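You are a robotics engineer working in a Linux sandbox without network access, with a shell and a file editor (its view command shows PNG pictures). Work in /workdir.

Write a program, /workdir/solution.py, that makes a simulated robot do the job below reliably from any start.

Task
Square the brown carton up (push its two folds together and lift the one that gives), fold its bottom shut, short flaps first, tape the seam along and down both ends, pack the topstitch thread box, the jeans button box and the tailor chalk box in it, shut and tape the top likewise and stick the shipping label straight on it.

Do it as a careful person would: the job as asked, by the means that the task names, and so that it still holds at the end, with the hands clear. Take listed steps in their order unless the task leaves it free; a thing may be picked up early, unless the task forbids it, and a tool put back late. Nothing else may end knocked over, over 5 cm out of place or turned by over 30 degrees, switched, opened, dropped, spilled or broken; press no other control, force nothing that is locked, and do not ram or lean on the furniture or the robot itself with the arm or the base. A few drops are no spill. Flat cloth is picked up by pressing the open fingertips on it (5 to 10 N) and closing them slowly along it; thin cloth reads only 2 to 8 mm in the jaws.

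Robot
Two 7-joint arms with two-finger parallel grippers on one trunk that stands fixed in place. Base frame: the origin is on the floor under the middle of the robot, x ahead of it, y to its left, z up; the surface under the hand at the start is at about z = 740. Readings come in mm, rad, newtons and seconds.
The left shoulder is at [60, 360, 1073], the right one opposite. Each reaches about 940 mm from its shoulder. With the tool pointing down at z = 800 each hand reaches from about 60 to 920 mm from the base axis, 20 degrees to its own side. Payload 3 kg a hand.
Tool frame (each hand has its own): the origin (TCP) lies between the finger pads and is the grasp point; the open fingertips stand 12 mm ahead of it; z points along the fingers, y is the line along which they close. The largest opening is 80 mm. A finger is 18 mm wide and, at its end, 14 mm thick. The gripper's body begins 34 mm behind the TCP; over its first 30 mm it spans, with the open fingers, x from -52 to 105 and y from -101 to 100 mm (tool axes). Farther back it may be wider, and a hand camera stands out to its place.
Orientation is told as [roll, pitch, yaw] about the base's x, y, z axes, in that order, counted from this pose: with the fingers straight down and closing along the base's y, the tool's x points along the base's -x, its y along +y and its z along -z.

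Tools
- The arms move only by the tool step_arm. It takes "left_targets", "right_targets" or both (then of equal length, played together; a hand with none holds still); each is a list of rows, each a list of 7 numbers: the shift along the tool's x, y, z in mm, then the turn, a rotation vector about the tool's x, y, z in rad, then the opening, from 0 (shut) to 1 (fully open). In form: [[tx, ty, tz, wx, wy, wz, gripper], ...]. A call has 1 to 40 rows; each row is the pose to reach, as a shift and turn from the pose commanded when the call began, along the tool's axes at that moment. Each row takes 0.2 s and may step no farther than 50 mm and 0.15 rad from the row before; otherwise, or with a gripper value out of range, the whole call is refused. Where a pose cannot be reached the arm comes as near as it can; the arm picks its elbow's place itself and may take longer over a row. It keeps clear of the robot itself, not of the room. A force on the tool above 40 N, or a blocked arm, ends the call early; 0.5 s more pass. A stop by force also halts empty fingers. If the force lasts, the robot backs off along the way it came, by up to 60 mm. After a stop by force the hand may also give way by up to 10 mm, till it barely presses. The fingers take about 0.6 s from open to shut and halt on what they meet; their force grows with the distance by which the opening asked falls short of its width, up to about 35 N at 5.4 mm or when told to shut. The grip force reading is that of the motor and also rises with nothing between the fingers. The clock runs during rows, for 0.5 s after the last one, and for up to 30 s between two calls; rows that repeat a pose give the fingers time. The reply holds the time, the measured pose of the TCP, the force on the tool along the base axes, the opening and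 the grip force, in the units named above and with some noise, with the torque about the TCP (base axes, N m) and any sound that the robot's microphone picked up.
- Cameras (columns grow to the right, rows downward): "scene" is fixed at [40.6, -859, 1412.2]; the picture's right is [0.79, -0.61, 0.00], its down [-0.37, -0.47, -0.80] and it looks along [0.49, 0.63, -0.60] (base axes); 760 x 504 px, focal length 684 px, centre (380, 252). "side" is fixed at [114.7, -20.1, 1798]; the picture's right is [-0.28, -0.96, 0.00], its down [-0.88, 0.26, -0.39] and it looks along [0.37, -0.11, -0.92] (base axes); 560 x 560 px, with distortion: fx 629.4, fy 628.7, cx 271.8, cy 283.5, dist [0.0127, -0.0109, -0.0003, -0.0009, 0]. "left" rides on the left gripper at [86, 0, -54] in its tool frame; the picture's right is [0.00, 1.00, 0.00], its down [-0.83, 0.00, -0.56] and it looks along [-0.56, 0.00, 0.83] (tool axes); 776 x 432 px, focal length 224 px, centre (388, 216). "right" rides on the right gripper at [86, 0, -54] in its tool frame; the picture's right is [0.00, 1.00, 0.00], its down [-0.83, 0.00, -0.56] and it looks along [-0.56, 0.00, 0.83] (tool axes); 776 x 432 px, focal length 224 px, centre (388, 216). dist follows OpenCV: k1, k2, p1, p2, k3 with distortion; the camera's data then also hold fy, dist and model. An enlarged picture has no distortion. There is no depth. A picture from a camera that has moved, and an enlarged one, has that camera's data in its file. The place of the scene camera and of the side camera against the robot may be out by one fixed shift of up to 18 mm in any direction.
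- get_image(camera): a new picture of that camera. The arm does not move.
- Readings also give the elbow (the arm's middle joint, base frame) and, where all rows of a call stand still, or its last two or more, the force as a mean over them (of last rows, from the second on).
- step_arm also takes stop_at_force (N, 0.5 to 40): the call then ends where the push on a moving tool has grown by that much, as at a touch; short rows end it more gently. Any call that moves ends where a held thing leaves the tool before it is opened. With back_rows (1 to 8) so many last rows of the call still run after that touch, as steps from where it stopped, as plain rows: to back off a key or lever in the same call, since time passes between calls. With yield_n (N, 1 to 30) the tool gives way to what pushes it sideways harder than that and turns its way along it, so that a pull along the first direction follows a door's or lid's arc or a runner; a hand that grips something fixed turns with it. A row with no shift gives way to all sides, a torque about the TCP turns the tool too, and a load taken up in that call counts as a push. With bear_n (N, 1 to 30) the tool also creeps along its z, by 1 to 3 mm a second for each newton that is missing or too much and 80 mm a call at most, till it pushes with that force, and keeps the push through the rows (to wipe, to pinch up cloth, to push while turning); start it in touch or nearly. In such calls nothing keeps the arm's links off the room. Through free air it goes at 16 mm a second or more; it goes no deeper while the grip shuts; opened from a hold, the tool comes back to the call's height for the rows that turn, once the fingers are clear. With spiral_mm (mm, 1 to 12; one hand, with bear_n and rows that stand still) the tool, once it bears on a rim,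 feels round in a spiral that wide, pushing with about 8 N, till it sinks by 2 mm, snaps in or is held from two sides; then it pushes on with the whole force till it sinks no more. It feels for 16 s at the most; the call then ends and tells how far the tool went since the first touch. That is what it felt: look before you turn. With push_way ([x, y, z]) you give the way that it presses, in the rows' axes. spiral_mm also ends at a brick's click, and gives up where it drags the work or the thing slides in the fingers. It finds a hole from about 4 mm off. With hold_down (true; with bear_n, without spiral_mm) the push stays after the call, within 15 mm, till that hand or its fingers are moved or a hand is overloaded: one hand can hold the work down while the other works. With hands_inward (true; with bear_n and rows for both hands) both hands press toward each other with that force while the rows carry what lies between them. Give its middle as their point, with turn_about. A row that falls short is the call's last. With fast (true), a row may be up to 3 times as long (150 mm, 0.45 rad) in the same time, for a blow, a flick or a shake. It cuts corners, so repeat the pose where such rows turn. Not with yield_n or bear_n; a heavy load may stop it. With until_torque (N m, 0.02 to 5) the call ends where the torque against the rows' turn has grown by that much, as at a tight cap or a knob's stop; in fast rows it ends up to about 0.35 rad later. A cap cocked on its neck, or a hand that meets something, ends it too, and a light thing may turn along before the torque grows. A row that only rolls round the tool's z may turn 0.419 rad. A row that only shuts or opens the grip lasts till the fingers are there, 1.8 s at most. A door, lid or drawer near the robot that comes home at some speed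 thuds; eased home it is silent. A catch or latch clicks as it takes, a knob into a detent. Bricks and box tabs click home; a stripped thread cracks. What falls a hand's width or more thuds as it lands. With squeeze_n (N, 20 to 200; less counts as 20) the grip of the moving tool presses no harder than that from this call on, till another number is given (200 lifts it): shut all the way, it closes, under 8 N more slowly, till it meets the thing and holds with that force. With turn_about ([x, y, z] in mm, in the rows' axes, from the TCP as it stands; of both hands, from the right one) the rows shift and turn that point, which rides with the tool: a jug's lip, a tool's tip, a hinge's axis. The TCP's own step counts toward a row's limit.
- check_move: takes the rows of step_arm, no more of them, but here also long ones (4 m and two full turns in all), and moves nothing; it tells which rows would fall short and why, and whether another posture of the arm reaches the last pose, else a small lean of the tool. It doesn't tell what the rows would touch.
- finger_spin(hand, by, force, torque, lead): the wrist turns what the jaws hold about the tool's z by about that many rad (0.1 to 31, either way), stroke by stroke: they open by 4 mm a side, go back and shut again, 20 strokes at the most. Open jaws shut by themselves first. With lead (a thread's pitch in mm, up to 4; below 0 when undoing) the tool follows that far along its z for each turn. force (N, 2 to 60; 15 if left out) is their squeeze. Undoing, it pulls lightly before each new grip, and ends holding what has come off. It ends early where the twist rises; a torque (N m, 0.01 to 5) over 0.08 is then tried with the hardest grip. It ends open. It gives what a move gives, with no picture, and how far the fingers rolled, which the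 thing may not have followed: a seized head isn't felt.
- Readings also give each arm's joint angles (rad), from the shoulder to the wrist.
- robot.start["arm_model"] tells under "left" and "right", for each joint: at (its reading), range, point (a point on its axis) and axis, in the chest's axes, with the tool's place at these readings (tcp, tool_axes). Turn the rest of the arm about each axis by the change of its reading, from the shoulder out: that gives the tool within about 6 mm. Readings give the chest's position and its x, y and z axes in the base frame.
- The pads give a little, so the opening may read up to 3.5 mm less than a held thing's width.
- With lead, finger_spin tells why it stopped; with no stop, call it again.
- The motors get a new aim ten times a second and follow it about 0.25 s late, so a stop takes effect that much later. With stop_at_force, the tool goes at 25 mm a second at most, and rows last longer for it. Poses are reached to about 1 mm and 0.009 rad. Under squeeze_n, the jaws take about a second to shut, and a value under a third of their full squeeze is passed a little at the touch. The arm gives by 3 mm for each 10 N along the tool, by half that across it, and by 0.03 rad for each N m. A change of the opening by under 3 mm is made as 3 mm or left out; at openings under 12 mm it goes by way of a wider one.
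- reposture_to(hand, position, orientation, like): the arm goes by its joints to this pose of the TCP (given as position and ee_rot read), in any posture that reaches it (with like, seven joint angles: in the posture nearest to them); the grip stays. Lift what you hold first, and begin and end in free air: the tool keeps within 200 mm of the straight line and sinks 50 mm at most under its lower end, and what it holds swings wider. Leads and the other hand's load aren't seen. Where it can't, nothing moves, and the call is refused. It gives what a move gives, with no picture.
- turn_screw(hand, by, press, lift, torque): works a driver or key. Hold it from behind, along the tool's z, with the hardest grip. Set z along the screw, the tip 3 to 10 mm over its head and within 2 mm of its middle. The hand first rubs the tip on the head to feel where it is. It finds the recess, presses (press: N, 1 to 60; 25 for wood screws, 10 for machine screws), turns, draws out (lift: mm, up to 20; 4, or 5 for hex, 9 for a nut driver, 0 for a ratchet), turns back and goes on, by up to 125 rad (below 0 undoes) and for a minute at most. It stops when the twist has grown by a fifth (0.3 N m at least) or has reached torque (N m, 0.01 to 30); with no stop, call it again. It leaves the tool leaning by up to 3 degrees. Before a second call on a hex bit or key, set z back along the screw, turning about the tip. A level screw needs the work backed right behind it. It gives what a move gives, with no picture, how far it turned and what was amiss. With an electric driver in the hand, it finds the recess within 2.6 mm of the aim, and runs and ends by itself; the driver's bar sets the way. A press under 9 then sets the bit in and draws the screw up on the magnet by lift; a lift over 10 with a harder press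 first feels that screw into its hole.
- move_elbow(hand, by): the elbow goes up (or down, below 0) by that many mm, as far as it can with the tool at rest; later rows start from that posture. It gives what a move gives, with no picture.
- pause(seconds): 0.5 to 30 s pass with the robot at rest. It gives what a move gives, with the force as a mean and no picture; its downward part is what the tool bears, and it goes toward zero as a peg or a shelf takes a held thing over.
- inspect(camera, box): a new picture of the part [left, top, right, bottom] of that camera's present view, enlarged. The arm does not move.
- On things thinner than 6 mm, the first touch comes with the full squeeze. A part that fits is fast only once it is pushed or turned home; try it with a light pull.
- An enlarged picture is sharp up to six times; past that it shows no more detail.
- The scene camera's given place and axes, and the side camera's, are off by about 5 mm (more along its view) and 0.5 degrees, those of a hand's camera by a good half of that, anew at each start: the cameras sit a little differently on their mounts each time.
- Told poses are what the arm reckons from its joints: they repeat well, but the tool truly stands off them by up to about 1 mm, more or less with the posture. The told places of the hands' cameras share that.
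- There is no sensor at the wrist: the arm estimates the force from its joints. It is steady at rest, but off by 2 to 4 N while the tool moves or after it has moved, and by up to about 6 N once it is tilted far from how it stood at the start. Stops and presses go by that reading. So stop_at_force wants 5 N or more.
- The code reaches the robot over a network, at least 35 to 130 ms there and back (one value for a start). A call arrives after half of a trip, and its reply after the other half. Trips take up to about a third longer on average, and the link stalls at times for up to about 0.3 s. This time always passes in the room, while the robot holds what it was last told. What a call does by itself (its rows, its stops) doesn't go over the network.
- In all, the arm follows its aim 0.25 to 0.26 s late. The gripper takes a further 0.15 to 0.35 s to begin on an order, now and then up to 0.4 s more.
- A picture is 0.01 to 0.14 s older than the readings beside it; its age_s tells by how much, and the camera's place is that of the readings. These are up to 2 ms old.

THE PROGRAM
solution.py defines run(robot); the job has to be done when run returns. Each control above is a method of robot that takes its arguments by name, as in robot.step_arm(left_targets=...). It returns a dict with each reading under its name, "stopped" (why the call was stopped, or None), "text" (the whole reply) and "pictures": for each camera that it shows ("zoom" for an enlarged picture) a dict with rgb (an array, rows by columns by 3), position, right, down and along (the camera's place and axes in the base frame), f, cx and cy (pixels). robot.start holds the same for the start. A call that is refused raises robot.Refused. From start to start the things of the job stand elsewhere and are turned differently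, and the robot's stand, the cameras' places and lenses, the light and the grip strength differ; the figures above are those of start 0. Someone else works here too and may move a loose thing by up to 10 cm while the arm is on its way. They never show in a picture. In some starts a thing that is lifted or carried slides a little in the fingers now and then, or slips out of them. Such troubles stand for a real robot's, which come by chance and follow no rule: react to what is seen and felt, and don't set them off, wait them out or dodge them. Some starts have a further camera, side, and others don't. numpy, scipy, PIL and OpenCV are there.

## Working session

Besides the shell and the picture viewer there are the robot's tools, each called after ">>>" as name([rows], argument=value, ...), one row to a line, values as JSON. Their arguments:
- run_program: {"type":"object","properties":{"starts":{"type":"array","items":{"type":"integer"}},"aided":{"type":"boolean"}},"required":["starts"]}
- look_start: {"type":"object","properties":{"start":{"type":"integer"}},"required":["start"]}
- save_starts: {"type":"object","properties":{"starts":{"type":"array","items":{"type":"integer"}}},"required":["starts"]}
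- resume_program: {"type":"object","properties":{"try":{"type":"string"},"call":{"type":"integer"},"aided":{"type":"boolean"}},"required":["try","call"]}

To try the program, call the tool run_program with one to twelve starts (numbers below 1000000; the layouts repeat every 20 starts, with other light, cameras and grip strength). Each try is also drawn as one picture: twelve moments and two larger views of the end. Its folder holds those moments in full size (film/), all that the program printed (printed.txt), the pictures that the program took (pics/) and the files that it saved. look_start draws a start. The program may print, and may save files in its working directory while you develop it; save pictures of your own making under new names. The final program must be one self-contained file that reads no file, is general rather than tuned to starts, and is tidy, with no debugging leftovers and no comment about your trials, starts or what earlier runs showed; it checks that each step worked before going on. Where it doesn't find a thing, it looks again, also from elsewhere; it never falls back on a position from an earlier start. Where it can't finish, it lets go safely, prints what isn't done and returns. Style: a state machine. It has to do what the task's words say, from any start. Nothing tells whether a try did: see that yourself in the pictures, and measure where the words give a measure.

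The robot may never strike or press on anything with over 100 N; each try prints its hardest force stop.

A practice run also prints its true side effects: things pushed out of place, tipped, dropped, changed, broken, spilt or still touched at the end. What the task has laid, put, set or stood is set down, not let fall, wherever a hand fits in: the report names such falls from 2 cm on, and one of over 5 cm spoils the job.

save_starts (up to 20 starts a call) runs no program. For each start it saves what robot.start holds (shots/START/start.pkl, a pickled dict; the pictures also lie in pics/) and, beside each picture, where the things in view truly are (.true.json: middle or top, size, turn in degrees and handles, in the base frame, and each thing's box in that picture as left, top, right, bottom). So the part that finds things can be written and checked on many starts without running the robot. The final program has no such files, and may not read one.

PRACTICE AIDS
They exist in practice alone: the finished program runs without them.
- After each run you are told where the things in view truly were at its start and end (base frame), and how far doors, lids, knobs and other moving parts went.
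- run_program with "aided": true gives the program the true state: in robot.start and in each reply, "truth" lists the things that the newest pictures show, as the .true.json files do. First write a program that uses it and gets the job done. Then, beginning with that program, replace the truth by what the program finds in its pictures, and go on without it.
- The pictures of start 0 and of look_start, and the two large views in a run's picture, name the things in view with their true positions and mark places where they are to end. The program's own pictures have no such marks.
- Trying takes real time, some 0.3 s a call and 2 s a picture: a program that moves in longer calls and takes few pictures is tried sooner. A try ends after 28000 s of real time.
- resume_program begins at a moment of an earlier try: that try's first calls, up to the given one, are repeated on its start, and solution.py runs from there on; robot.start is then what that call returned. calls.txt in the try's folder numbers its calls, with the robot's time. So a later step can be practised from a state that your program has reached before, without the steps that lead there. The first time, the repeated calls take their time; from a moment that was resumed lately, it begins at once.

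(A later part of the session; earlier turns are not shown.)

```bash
open('/workdir/src/c_arms.py','w').write(s)
s=open('/workdir/src/b_vision.py').read()
s=s.replace('''    return dict(zip(HANDS, values[:12].reshape(2, 6)))
''','''    return dict(zip(HANDS, values[:12].reshape(2, 6))), dict(zip(names, map(Place._make, values[12:].reshape(-1, 3))))
''')
open('/workdir/src/b_vision.py','w').write(s)
E
cat > z_dev.py <<'E'


# ================================================================ dev wrapper
import pickle, time, traceback
np.set_printoptions(precision=1, suppress=True, linewidth=170)
TR = {}; LOG = []; NCALL = [0]
def r1(v): return np.round(np.array(v, float), 1).tolist()
_call = Arms.call
def call(self, control, **a):
    NCALL[0] += 1
    r = _call(self, control, **a)
    if "truth" in r:
        self.truth = {t["name"].replace("brown carton ", ""): t for t in r["truth"]}
        TR.update(self.truth)
    ex = [l[:110] for l in r["text"].split("\n") if l and not l.startswith(("left_", "right_", "chest", "clock", "stops so", "left joints", "right joints")) and "as much as was asked" not in l]
    if ex and control in ("step_arm", "reposture_to"): print("   [%d]" % NCALL[0], ex)
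    if control == "step_arm" and ex and ("reach" in r["text"] or r["stopped"]) and "as much" not in r["text"]:
        print("      ", *[(r1(r[h + "_position"]), r1(r[h + "_ft_force"]), np.round(r[h + "_joint angles"], 2).tolist()) for h in HANDS])
    return r
Arms.call = call
_view = Cameras.view
def view(self, hand, points=None):
    v = _view(self, hand, points)
    LOG.append(dict(n=NCALL[0], hand=hand, state=JOB[0].state, cam={k: x for k, x in v.picture.items() if k != "rgb"}, png=cv2.imencode(".png", v.picture["rgb"])[1],
                    opening=self.arms.width(hand), mount=self.mounts[hand], truth=dict(TR), seen=list(getattr(self.arms, "truth", {})), stance=tuple(JOB[0].stance),
                    guess=JOB[0].carton_place and tuple(JOB[0].carton_place), things={k: tuple(p) for k, p in JOB[0].things.items()}, table=JOB[0].table and tuple(JOB[0].table)))
    return v
Cameras.view = view
JOB = []
class Stop(Exception): pass
def true_things(T):
    P = lambda n, dy=0: Place(*T[n]["centre"][:2], T[n]["yaw"] + dy) if n in T else None
    return dict(gun=P("red tape gun"), label=P("shipping label", 90), flat=P("brown carton"), **{n: P(n) for n in GOODS})
def true_carton(T, stance, guess):
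    e = "bottom" if stance[0] > 100 else "top"
    F = {n: T[f"{n} {e} flap"] for n in ("front", "back", "left", "right")}; P = {n: np.array(f["pivot"], float) for n, f in F.items()}
    c = (P["front"] + P["back"]) / 2; d = P["right"] - P["left"]; place = Place(c[0], c[1], np.degrees(np.arctan2(d[1], d[0]))).facing(guess[2])
    L = {n: place.local(p) for n, p in P.items()}
    s = sorted(("left", "right"), key=lambda n: L[n][0]); l = sorted(("front", "back"), key=lambda n: L[n][1])
    return Carton(place, (L[l[1]][0] - L[l[0]][0]) / 154, [F[n]["now"] for n in s], [F[n]["now"] for n in l]), L[l[0]][2]
def diff(a, b, per=360): return r1([a.x - b.x, a.y - b.y, wrap(a.yaw - b.yaw, per)]) if a and b else None
class Dev(Job):
    state = ""
    def note(self, *w): print("   [%d]" % NCALL[0], *[r1(x) if isinstance(x, (np.ndarray, float)) else x for x in w])
    def find_tube(self, views):
        t = (true_things(TR)["flat"], max(2, TR["right wall"]["now"])) if TR else None
        if not hasattr(Job, "find_tube") or TRUTH: print("   tube", r1(t[0]), t[1]); return t
        f = Job.find_tube(self, views); print("   tube", r1(f[0]), r1(f[1]), *(["err", diff(f[0], t[0]), r1(f[1] - t[1])] if t else [])); return f
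    def find_carton(self, views):
        try: t, h = true_carton(TR, self.stance, self.carton_place)
        except KeyError: t = None
        if not hasattr(Job, "find_carton") or TRUTH: print("   carton", r1(t.place), "skew %.2f" % t.skew, t.short, t.long, "h", r1(h)); return t
        f = Job.find_carton(self, views); print("   carton", r1(f.place), "skew %.2f" % f.skew, r1(f.short), r1(f.long), *(["err", diff(f.place, t.place), t.short, t.long] if t else [])); return f
    def close_look(self, name, *a):
        p = Job.close_look(self, name, *a); print("   close", name, r1(p), "err", diff(p, true_things(TR)[name], 180 if name in GOODS else 360)); return p
    def see_flat(self):
        p = Job.see_flat(self); print("   flat", r1(p), "err", diff(p, true_things(TR)["flat"])); return p
    def choose_work_place(self):
        Job.choose_work_place(self); print("   work place", r1(self.work_place))
    def drag_flat(self, a, b):
        print("   drag to", r1(b)); Job.drag_flat(self, a, b)
def wrap_state(name):
    def f(self):
        self.state = name; print("[%d] t=%.0f %s" % (NCALL[0], self.arms.reply["clock"], name))
        SNAP[NCALL[0]] = (name, {k: v for k, v in self.__dict__.items() if k not in ("arms", "cameras", "last_look")}, self.cameras.mounts, dict(self.arms.aim))
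        SNAP[NCALL[0]] = plain(SNAP[NCALL[0]])
        if name in STOP: raise Stop()
        try: nxt = getattr(Job, name)(self)
        except Setback:
            FAILS.append(name)
            Image.fromarray(self.arms.call("get_image", camera="scene")["pictures"]["scene"]["rgb"]).save("fail%d.png" % len(FAILS))
            if len(FAILS) > MAXFAIL: traceback.print_exc(limit=-3); raise Stop()
            raise
        if name == "survey":
            print("   table", r1(self.table), "leaflet", self.things.get("leaflet") and r1(self.things["leaflet"]), "mounts", [r1(m) for m in self.cameras.mounts.values()])
            print("   err", [diff(self.things[n], p, 180 if n in GOODS else 360) for n, p in true_things(TR).items()])
        return nxt
    setattr(Dev, name, f)
def plain(x):
    if isinstance(x, Place): return "Place(%r,%r,%r)" % tuple(map(float, x))
    if isinstance(x, Stance): return "Stance(%r,%r)" % tuple(x)
    if isinstance(x, Pose): return "Pose(%s,%s,%s)" % tuple(map(plain, x))
    if isinstance(x, np.ndarray): return "np.array(%r)" % x.tolist()
    if isinstance(x, dict): return "{%s}" % ",".join("%r:%s" % (k, plain(v)) for k, v in x.items())
    if isinstance(x, (list, tuple)): return ("[%s]" if isinstance(x, list) else "(%s,)") % ",".join(map(plain, x))
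    return repr(x.item() if isinstance(x, np.generic) else x)
from PIL import Image
SNAP = {}; FAILS = []
for _n in STATES: wrap_state(_n)
def run(robot):
    job = Dev(robot); JOB.append(job)
    if RESUME:
        NCALL[0], (name, d, job.cameras.mounts, aim) = RESUME
        job.__dict__.update(d); job.survey = lambda: name
        for h in HANDS: job.arms.aim[h] = job.arms.aim[h]._replace(opening=aim[h].opening)
    try: job.run()
    except Stop: print("stopped")
    except Exception: traceback.print_exc(limit=-4, file=__import__("sys").stdout)
    print("END t=%.0f calls=%d fails=%s" % (job.arms.reply["clock"], NCALL[0], FAILS))
    pickle.dump(LOG, open("views.pkl", "wb")); pickle.dump(SNAP, open("snap.pkl", "wb"))
E
cat > ../dev/build <<'E'
#!/usr/bin/env python3
# build [final] [stop=a,b] [truth=1] [maxfail=n] [resume=runs/xxx:call]
import sys,re,pickle,py_compile
o=dict(a.split('=') if '=' in a else (a,1) for a in sys.argv[1:])
s=''.join(open(f'/workdir/src/{f}.py').read() for f in ('a_geom','b_vision','c_arms','d_paths','e_job'))
if 'final' in o:
    s=re.sub(r'\n +self\.note\(.*','',s).replace('''
    def note(self, *words):
        pass
''','')
else:
    states=sorted(set(re.findall(r'return "(\w+)"',s)+re.findall(r'else "(\w+)"\n',s)+['survey'])-{'done'})
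    res='None'
    if 'resume' in o:
        d,n=o['resume'].split(':'); res='(%s,%s)'%(n,pickle.load(open(f'/workdir/runs/{d}/snap.pkl','rb'))[int(n)])
    s+='\nSTATES=%r; STOP=%r; TRUTH=%s; MAXFAIL=%s; RESUME=%s\n'%(states,o.get('stop','').split(','),o.get('truth',0),o.get('maxfail',2),res)+open('/workdir/src/z_dev.py').read()
open('/workdir/solution.py','w').write(s); py_compile.compile('/workdir/solution.py',doraise=True)
E
chmod +x ../dev/build; cd ..; dev/build stop=stand_up maxfail=1; python3 -c "import solution; print(solution.STATES)"; grep -n "heard\|Refused" -r runs/04*/printed.txt | head -3
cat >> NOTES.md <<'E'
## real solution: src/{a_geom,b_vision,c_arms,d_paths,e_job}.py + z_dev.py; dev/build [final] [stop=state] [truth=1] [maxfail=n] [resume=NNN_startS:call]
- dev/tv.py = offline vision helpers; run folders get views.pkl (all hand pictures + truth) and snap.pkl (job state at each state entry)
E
```

```text
['flare', 'label', 'long_flaps', 'pack', 'park_gun', 'place_flat', 'press_label', 'short_flaps', 'square_up', 'stand_up', 'survey', 'tape', 'turn_over']
runs/044_start7/printed.txt:11:  [30] ['heard: rip, rip, rip']
runs/044_start7/printed.txt:14:  [43] ['heard: rip']
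runs/044_start7/printed.txt:16:  [45] ['heard: snap']
```

>>> run_program(starts=[7,11,14], aided=true)

```text
start 7: the program ran to its end; ended at 88 s after 52 calls; force stops 2, the hardest at 78 N; side effects: kit carton back is still touched; kit carton left is still touched; picture: runs/053_start7/film.png
truly, at the start (base frame, mm): brown carton middle [485.0, -200.0, 742.0], turned -90.0 degrees; topstitch thread box middle [515.0, 164.0, 757.0], turned 78.0 degrees; brown carton inside top [440.0, -200.0, 818.0], turned -90.0 degrees; jeans button box middle [348.0, -5.0, 755.0], turned -48.0 degrees; tailor chalk box middle [327.0, 236.0, 752.0], turned 91.0 degrees; shipping label middle [595.0, 80.0, 815.0], turned -90.0 degrees; label feeder middle [621.0, 80.0, 777.0], turned -90.0 degrees; brown carton back top flap middle [574.0, -350.0, 751.0], turned to 0.0 degrees (shut 90.0, open 0.0); brown carton front top flap middle [574.0, -200.0, 742.0], turned to 0.0 degrees (shut 90.0, open 0.0); brown carton left top flap middle [570.0, -165.0, 748.0], turned to 0.0 degrees (shut 90.0, open 0.0); brown carton back wall middle [485.0, -350.0, 751.0], turned to 178.0 degrees (shut 90.0, open 0.0); carton leaflet middle [814.0, -250.0, 873.0], turned -90.0 degrees; brown carton right top flap middle [570.0, -385.0, 744.0], turned to -0.0 degrees (shut 90.0, open 0.0); brown carton left wall middle [485.0, -165.0, 748.0], turned to 2.0 degrees (shut 90.0, open 0.0); brown carton right wall middle [485.0, -385.0, 744.0], turned to 2.0 degrees (shut 90.0, open 0.0); brown carton back bottom flap middle [396.0, -350.0, 751.0], turned to 0.0 degrees (shut 90.0, open 0.0)
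truly, at the end (base frame, mm): brown carton middle [487.0, -201.0, 742.0], turned -90.0 degrees; topstitch thread box middle [515.0, 164.0, 757.0], turned 78.0 degrees; brown carton inside top [443.0, -202.0, 819.0], turned -90.0 degrees; jeans button box middle [348.0, -5.0, 755.0], turned -48.0 degrees; tailor chalk box middle [327.0, 236.0, 752.0], turned 91.0 degrees; shipping label middle [595.0, 80.0, 815.0], turned -90.0 degrees; brown carton left wall middle [487.0, -166.0, 749.0], turned to 2.0 degrees (shut 90.0, open 0.0); brown carton back wall middle [488.0, -351.0, 751.0], turned to 178.0 degrees (shut 90.0, open 0.0); brown carton right wall middle [488.0, -387.0, 744.0], turned to 2.0 degrees (shut 90.0, open 0.0); brown carton left bottom flap middle [402.0, -166.0, 749.0], turned to 0.0 degrees (shut 90.0, open 0.0); brown carton right bottom flap middle [403.0, -387.0, 744.0], turned to -0.0 degrees (shut 90.0, open 0.0); brown carton left top flap middle [572.0, -166.0, 749.0], turned to 0.0 degrees (shut 90.0, open 0.0); brown carton back bottom flap middle [399.0, -351.0, 751.0], turned to 0.0 degrees (shut 90.0, open 0.0); brown carton right top flap middle [573.0, -386.0, 744.0], turned to -0.0 degrees (shut 90.0, open 0.0); brown carton front bottom flap middle [399.0, -202.0, 742.0], turned to 0.0 degrees (shut 90.0, open 0.0); brown carton back top flap middle [576.0, -351.0, 751.0], turned to 0.0 degrees (shut 90.0, open 0.0)
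truly, parts that move: brown carton back top flap turns from 90 (shut) to 0 (open) degrees: 0 at the start, 0 to 0 on the way, 0 at the end; brown carton front top flap turns from 90 (shut) to 0 (open) degrees: 0 at the start, 0 to 0 on the way, 0 at the end; brown carton left top flap turns from 90 (shut) to 0 (open) degrees: 0 at the start, 0 to 0 on the way, 0 at the end; brown carton back wall turns from 90 (shut) to 0 (open) degrees: 178 at the start, 178 to 178 on the way, 178 at the end; brown carton right top flap turns from 90 (shut) to 0 (open) degrees: -0 at the start, -0 to -0 on the way, -0 at the end; brown carton left wall turns from 90 (shut) to 0 (open) degrees: 2 at the start, 2 to 2 on the way, 2 at the end; brown carton right wall turns from 90 (shut) to 0 (open) degrees: 2 at the start, 2 to 2 on the way, 2 at the end; brown carton back bottom flap turns from 90 (shut) to 0 (open) degrees: 0 at the start, 0 to 0 on the way, 0 at the end
[0] t=0 survey
   table [246.0, -829.0, 0.0] leaflet [714.0, -255.0, 0.0] mounts [[-0.5, -0.8, 3.0, 0.3, 0.1, 0.1], [-0.1, 0.7, -1.2, 0.1, -0.2, -0.1]]
   err [[3.0, -4.5, -0.2], [-0.9, -0.6, -0.2], [5.1, 0.6, 0.1], [-0.2, -0.5, -0.3], [0.7, -0.2, -0.1], [-0.2, 0.7, -0.5]]
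[16] t=29 park_gun
   close gun [471.7, -575.7, 9.9] err [2.7, -4.7, -0.1]
[28] t=53 place_flat
   flat [484.6, -201.6, 269.7] err [-0.4, -1.6, -0.3]
   drag to [490.0, -220.0, 270.0]
   [35] ['stopped in row 3 (right hand): the force on the tool passed its limit at 76 N (the readings are from after the']
       ([483.3, -180.5, 764.4], [-0.4, 0.4, 1.1], [0.81, 0.82, 0.09, 1.72, 0.1, 0.47, -0.79]) ([481.8, -371.1, 766.1], [0.3, 0.3, 0.7], [-0.17, 0.37, 0.16, 2.58, 0.55, 0.24, -2.12])
place_flat: the arm was stopped
[43] t=76 place_flat
   flat [486.6, -201.5, 269.9] err [-0.4, -1.5, -0.1]
   drag to [490.0, -220.0, 270.0]
   [51] ['stopped in row 3 (right hand): the force on the tool passed its limit at 78 N (the readings are from after the']
       ([485.5, -180.4, 764.4], [0.4, 1.5, -0.2], [0.81, 0.83, 0.09, 1.71, 0.1, 0.48, -0.79]) ([486.0, -369.9, 766.3], [0.3, -0.1, 1.4], [-0.19, 0.38, 0.17, 2.57, 0.5, 0.23, -2.08])
Traceback (most recent call last):
  File "solution.py", line 1531, in drag_flat
    print("   drag to", r1(b)); Job.drag_flat(self, a, b)
                                ~~~~~~~~~~~~~^^^^^^^^^^^^
  File "solution.py", line 1106, in drag_flat
    self.arms.move(at(places[0], 0) * 6, speed=50, bear_n=8)
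    ~~~~~~~~~~~~~~^^^^^^^^^^^^^^^^^^^^^^^^^^^^^^^^^^^^^^^^^^
  File "solution.py", line 555, in move
    raise Setback("the arm was stopped" if reply["stopped"] else "a pose was out of reach")
<run_path>.Setback: the arm was stopped
stopped
END t=88 calls=52 fails=['place_flat', 'place_flat']

start 11: the program ran to its end; ended at 84 s after 51 calls; force stops 2, the hardest at 61 N; side effects: kit carton back bottom is still touched; kit carton back top is still touched; picture: runs/053_start11/film.png
truly, at the start (base frame, mm): brown carton middle [439.0, -85.0, 742.0], turned 7.0 degrees; topstitch thread box middle [520.0, 358.0, 757.0], turned 53.0 degrees; brown carton inside top [444.0, -129.0, 818.0], turned 7.0 degrees; jeans button box middle [312.0, 310.0, 755.0], turned -33.0 degrees; tailor chalk box middle [402.0, 216.0, 752.0], turned -90.0 degrees; shipping label middle [605.0, 178.0, 815.0], turned -103.0 degrees; brown carton front bottom flap middle [450.0, -173.0, 742.0], turned to 0.0 degrees (shut 90.0, open 0.0); brown carton back bottom flap middle [598.0, -155.0, 751.0], turned to 0.0 degrees (shut 90.0, open 0.0); brown carton left bottom flap middle [414.0, -174.0, 748.0], turned to 0.0 degrees (shut 90.0, open 0.0); brown carton back wall middle [588.0, -67.0, 751.0], turned to 178.0 degrees (shut 90.0, open 0.0); brown carton left wall middle [404.0, -89.0, 748.0], turned to 2.0 degrees (shut 90.0, open 0.0); brown carton front top flap middle [428.0, 3.0, 742.0], turned to 0.0 degrees (shut 90.0, open 0.0); brown carton left top flap middle [394.0, -5.0, 748.0], turned to 0.0 degrees (shut 90.0, open 0.0); brown carton back top flap middle [577.0, 21.0, 751.0], turned to 0.0 degrees (shut 90.0, open 0.0); carton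 leaflet middle [816.0, -162.0, 873.0], turned -92.0 degrees; red tape gun middle [530.0, -471.0, 769.0], turned 7.0 degrees
truly, at the end (base frame, mm): brown carton middle [444.0, -87.0, 742.0], turned 8.0 degrees; topstitch thread box middle [520.0, 358.0, 757.0], turned 53.0 degrees; brown carton inside top [451.0, -131.0, 818.0], turned 8.0 degrees; jeans button box middle [312.0, 310.0, 755.0], turned -33.0 degrees; tailor chalk box middle [402.0, 216.0, 752.0], turned -90.0 degrees; shipping label middle [605.0, 178.0, 815.0], turned -103.0 degrees; brown carton back bottom flap middle [605.0, -153.0, 751.0], turned to 0.5 degrees (shut 90.0, open 0.0); brown carton front top flap middle [431.0, 1.0, 742.0], turned to 0.0 degrees (shut 90.0, open 0.0); brown carton left top flap middle [397.0, -8.0, 748.0], turned to 0.4 degrees (shut 90.0, open 0.0); brown carton right bottom flap middle [639.0, -144.0, 744.0], turned to -0.1 degrees (shut 90.0, open 0.0); brown carton front bottom flap middle [457.0, -175.0, 742.0], turned to 0.1 degrees (shut 90.0, open 0.0); brown carton back wall middle [592.0, -65.0, 751.0], turned to 178.0 degrees (shut 90.0, open 0.0); brown carton back top flap middle [579.0, 23.0, 751.0], turned to 0.5 degrees (shut 90.0, open 0.0); brown carton left wall middle [409.0, -92.0, 748.0], turned to 2.0 degrees (shut 90.0, open 0.0); brown carton left bottom flap middle [422.0, -176.0, 748.0], turned to 0.0 degrees (shut 90.0, open 0.0); label feeder middle [630.0, 172.0, 777.0], turned -103.0 degrees
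truly, parts that move: brown carton front bottom flap turns from 90 (shut) to 0 (open) degrees: 0 at the start, 0 to 0.1 on the way, 0.1 at the end; brown carton back bottom flap turns from 90 (shut) to 0 (open) degrees: 0 at the start, 0 to 0.5 on the way, 0.5 at the end; brown carton left bottom flap turns from 90 (shut) to 0 (open) degrees: 0 at the start, 0 to 0 on the way, 0 at the end; brown carton back wall turns from 90 (shut) to 0 (open) degrees: 178 at the start, 178 to 178 on the way, 178 at the end; brown carton left wall turns from 90 (shut) to 0 (open) degrees: 2 at the start, 2 to 2 on the way, 2 at the end; brown carton front top flap turns from 90 (shut) to 0 (open) degrees: 0 at the start, 0 to 0 on the way, 0 at the end; brown carton left top flap turns from 90 (shut) to 0 (open) degrees: 0 at the start, 0 to 0.4 on the way, 0.4 at the end; brown carton back top flap turns from 90 (shut) to 0 (open) degrees: 0 at the start, 0 to 0.5 on the way, 0.5 at the end
[0] t=0 survey
   table [243.0, -733.0, 0.0] leaflet [719.0, -155.0, -2.0] mounts [[-0.8, -1.6, 3.4, -0.1, 0.2, -0.0], [1.6, -0.9, -0.1, -0.2, 0.0, 0.0]]
   err [[3.3, -0.7, 0.2], [-2.1, 0.4, -0.2], [-0.1, -0.4, -0.2], [2.0, -0.3, -0.1], [1.2, 0.2, -0.3], [1.6, 0.2, -0.3]]
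[15] t=27 park_gun
   close gun [533.1, -470.6, 7.4] err [3.1, 0.4, 0.4]
[27] t=49 place_flat
   flat [439.4, -85.4, 6.8] err [0.4, -0.4, -0.2]
   drag to [480.0, -150.0, -90.0]
   [34] ['stopped in row 3 (right hand): the force on the tool passed its limit at 61 N (the readings are from after the']
       ([475.3, 10.4, 765.7], [-0.9, 0.5, 0.3], [0.62, 0.55, 0.09, 2.3, 0.2, 0.14, -0.66]) ([550.9, -161.2, 766.0], [-0.1, -2.3, 0.8], [0.35, 0.53, 0.03, 2.23, 0.41, 0.42, -2.0])
place_flat: the arm was stopped
[42] t=72 place_flat
   flat [443.0, -86.5, 8.1] err [-0.0, -0.5, 0.1]
   drag to [480.0, -150.0, -90.0]
   [50] ['stopped in row 3 (right hand): the force on the tool passed its limit at 51 N (the readings are from after the']
       ([475.6, 11.8, 765.7], [-1.3, 1.3, 1.5], [0.61, 0.55, 0.1, 2.3, 0.17, 0.14, -0.62]) ([557.0, -162.5, 765.7], [-1.2, -1.4, 1.8], [0.36, 0.54, 0.01, 2.22, 0.41, 0.42, -2.0])
Traceback (most recent call last):
  File "solution.py", line 1531, in drag_flat
    print("   drag to", r1(b)); Job.drag_flat(self, a, b)
                                ~~~~~~~~~~~~~^^^^^^^^^^^^
  File "solution.py", line 1106, in drag_flat
    self.arms.move(at(places[0], 0) * 6, speed=50, bear_n=8)
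    ~~~~~~~~~~~~~~^^^^^^^^^^^^^^^^^^^^^^^^^^^^^^^^^^^^^^^^^^
  File "solution.py", line 555, in move
    raise Setback("the arm was stopped" if reply["stopped"] else "a pose was out of reach")
<run_path>.Setback: the arm was stopped
stopped
END t=84 calls=51 fails=['place_flat', 'place_flat']

start 14: the program ran to its end; ended at 85 s after 51 calls; force stops 2, the hardest at 80 N; side effects: kit carton back is still touched; kit carton left top is still touched; picture: runs/053_start14/film.png
truly, at the start (base frame, mm): brown carton middle [561.0, -190.0, 742.0], turned -69.0 degrees; topstitch thread box middle [540.0, 276.0, 757.0], turned 171.0 degrees; brown carton inside top [519.0, -206.0, 818.0], turned -69.0 degrees; jeans button box middle [565.0, 9.0, 755.0], turned 25.0 degrees; tailor chalk box middle [594.0, 120.0, 752.0], turned -63.0 degrees; shipping label middle [806.0, 13.0, 815.0], turned -99.0 degrees; label feeder middle [832.0, 9.0, 777.0], turned -99.0 degrees; brown carton front bottom flap middle [478.0, -222.0, 742.0], turned to 0.0 degrees (shut 90.0, open 0.0); brown carton left bottom flap middle [469.0, -187.0, 748.0], turned to 0.0 degrees (shut 90.0, open 0.0); brown carton back bottom flap middle [531.0, -362.0, 751.0], turned to 0.0 degrees (shut 90.0, open 0.0); brown carton left wall middle [549.0, -157.0, 748.0], turned to 2.0 degrees (shut 90.0, open 0.0); brown carton back wall middle [614.0, -330.0, 751.0], turned to 178.0 degrees (shut 90.0, open 0.0); brown carton left top flap middle [628.0, -127.0, 748.0], turned to 0.0 degrees (shut 90.0, open 0.0); brown carton right bottom flap middle [547.0, -393.0, 744.0], turned to -0.0 degrees (shut 90.0, open 0.0); brown carton right wall middle [627.0, -363.0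, 744.0], turned to 2.0 degrees (shut 90.0, open 0.0); brown carton front top flap middle [644.0, -159.0, 742.0], turned to 0.0 degrees (shut 90.0, open 0.0)
truly, at the end (base frame, mm): brown carton middle [564.0, -191.0, 742.0], turned -71.0 degrees; topstitch thread box middle [540.0, 276.0, 757.0], turned 171.0 degrees; brown carton inside top [522.0, -205.0, 819.0], turned -71.0 degrees; jeans button box middle [565.0, 9.0, 755.0], turned 25.0 degrees; tailor chalk box middle [594.0, 120.0, 752.0], turned -63.0 degrees; shipping label middle [806.0, 13.0, 815.0], turned -99.0 degrees; brown carton back wall middle [612.0, -333.0, 751.0], turned to 178.0 degrees (shut 90.0, open 0.0); brown carton left wall middle [552.0, -157.0, 749.0], turned to 2.0 degrees (shut 90.0, open 0.0); brown carton right wall middle [623.0, -366.0, 744.0], turned to 2.0 degrees (shut 90.0, open 0.0); brown carton left top flap middle [633.0, -130.0, 749.0], turned to 0.4 degrees (shut 90.0, open 0.0); brown carton back bottom flap middle [528.0, -361.0, 750.0], turned to 0.3 degrees (shut 90.0, open 0.0); brown carton right bottom flap middle [542.0, -393.0, 744.0], turned to 0.0 degrees (shut 90.0, open 0.0); brown carton front top flap middle [648.0, -162.0, 742.0], turned to 0.0 degrees (shut 90.0, open 0.0); brown carton left bottom flap middle [472.0, -185.0, 749.0], turned to 0.0 degrees (shut 90.0, open 0.0); brown carton right top flap middle [703.0, -339.0, 744.0], turned to 0.0 degrees (shut 90.0, open 0.0); brown carton back top flap middle [696.0, -304.0, 751.0], turned to -0.0 degrees (shut 90.0, open 0.0)
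truly, parts that move: brown carton front bottom flap turns from 90 (shut) to 0 (open) degrees: 0 at the start, 0 to 0.1 on the way, 0.1 at the end; brown carton left bottom flap turns from 90 (shut) to 0 (open) degrees: 0 at the start, 0 to 0 on the way, 0 at the end; brown carton back bottom flap turns from 90 (shut) to 0 (open) degrees: 0 at the start, 0 to 0.3 on the way, 0.3 at the end; brown carton left wall turns from 90 (shut) to 0 (open) degrees: 2 at the start, 2 to 2 on the way, 2 at the end; brown carton back wall turns from 90 (shut) to 0 (open) degrees: 178 at the start, 178 to 178 on the way, 178 at the end; brown carton left top flap turns from 90 (shut) to 0 (open) degrees: 0 at the start, 0 to 0.4 on the way, 0.4 at the end; brown carton right bottom flap turns from 90 (shut) to 0 (open) degrees: -0 at the start, -0 to -0 on the way, 0 at the end; brown carton right wall turns from 90 (shut) to 0 (open) degrees: 2 at the start, 2 to 2 on the way, 2 at the end
[0] t=0 survey
   table [435.0, -820.0, 0.0] leaflet [927.0, -246.0, -4.0] mounts [[0.6, 0.1, 1.0, -0.1, -0.0, -0.1], [-3.2, 2.8, 0.8, 0.3, -0.1, 0.4]]
   err [[5.0, -0.5, 0.1], [-1.3, 0.8, 0.5], [0.3, 1.1, -0.1], [0.9, -0.1, -0.1], [0.8, -0.1, -0.0], [1.0, 0.8, -0.4]]
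[15] t=30 park_gun
   close gun [689.2, -536.6, 5.2] err [4.2, -1.6, 0.2]
[27] t=52 place_flat
   flat [561.4, -188.8, 290.7] err [0.4, 1.2, -0.3]
   drag to [540.0, -220.0, 285.0]
   [34] ['stopped in row 2 (right hand): the force on the tool passed its limit at 58 N (the readings are from after the']
       ([582.4, -163.0, 765.1], [-1.0, 0.1, 0.6], [0.69, 0.96, 0.1, 1.44, 0.06, 0.62, -0.83]) ([592.2, -352.8, 765.4], [-0.5, 1.5, 1.8], [-0.13, 0.54, 0.13, 2.23, 0.29, 0.4, -1.91])
place_flat: the arm was stopped
[42] t=74 place_flat
   flat [563.7, -189.6, 288.6] err [-0.3, 1.4, -0.4]
   drag to [540.0, -220.0, 285.0]
   [50] ['stopped in row 3 (right hand): the force on the tool passed its limit at 80 N (the readings are from after the']
       ([584.7, -166.6, 764.7], [0.2, 1.7, -1.0], [0.69, 0.98, 0.11, 1.42, 0.06, 0.63, -0.85]) ([589.7, -354.3, 765.3], [0.3, 0.4, 0.7], [-0.14, 0.54, 0.13, 2.24, 0.28, 0.39, -1.89])
Traceback (most recent call last):
  File "solution.py", line 1531, in drag_flat
    print("   drag to", r1(b)); Job.drag_flat(self, a, b)
                                ~~~~~~~~~~~~~^^^^^^^^^^^^
  File "solution.py", line 1106, in drag_flat
    self.arms.move(at(places[0], 0) * 6, speed=50, bear_n=8)
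    ~~~~~~~~~~~~~~^^^^^^^^^^^^^^^^^^^^^^^^^^^^^^^^^^^^^^^^^^
  File "solution.py", line 555, in move
    raise Setback("the arm was stopped" if reply["stopped"] else "a pose was out of reach")
<run_path>.Setback: the arm was stopped
stopped
END t=85 calls=51 fails=['place_flat', 'place_flat']
```

```bash
cd /workdir; ls; wc -l src/*
```

```text
__pycache__
data
dev
pics
runs
shots
solution.py
src
start0
v
  116 src/a_geom.py
  327 src/b_vision.py
  169 src/c_arms.py
  237 src/d_paths.py
  619 src/e_job.py
  100 src/z_dev.py
 1568 total
```

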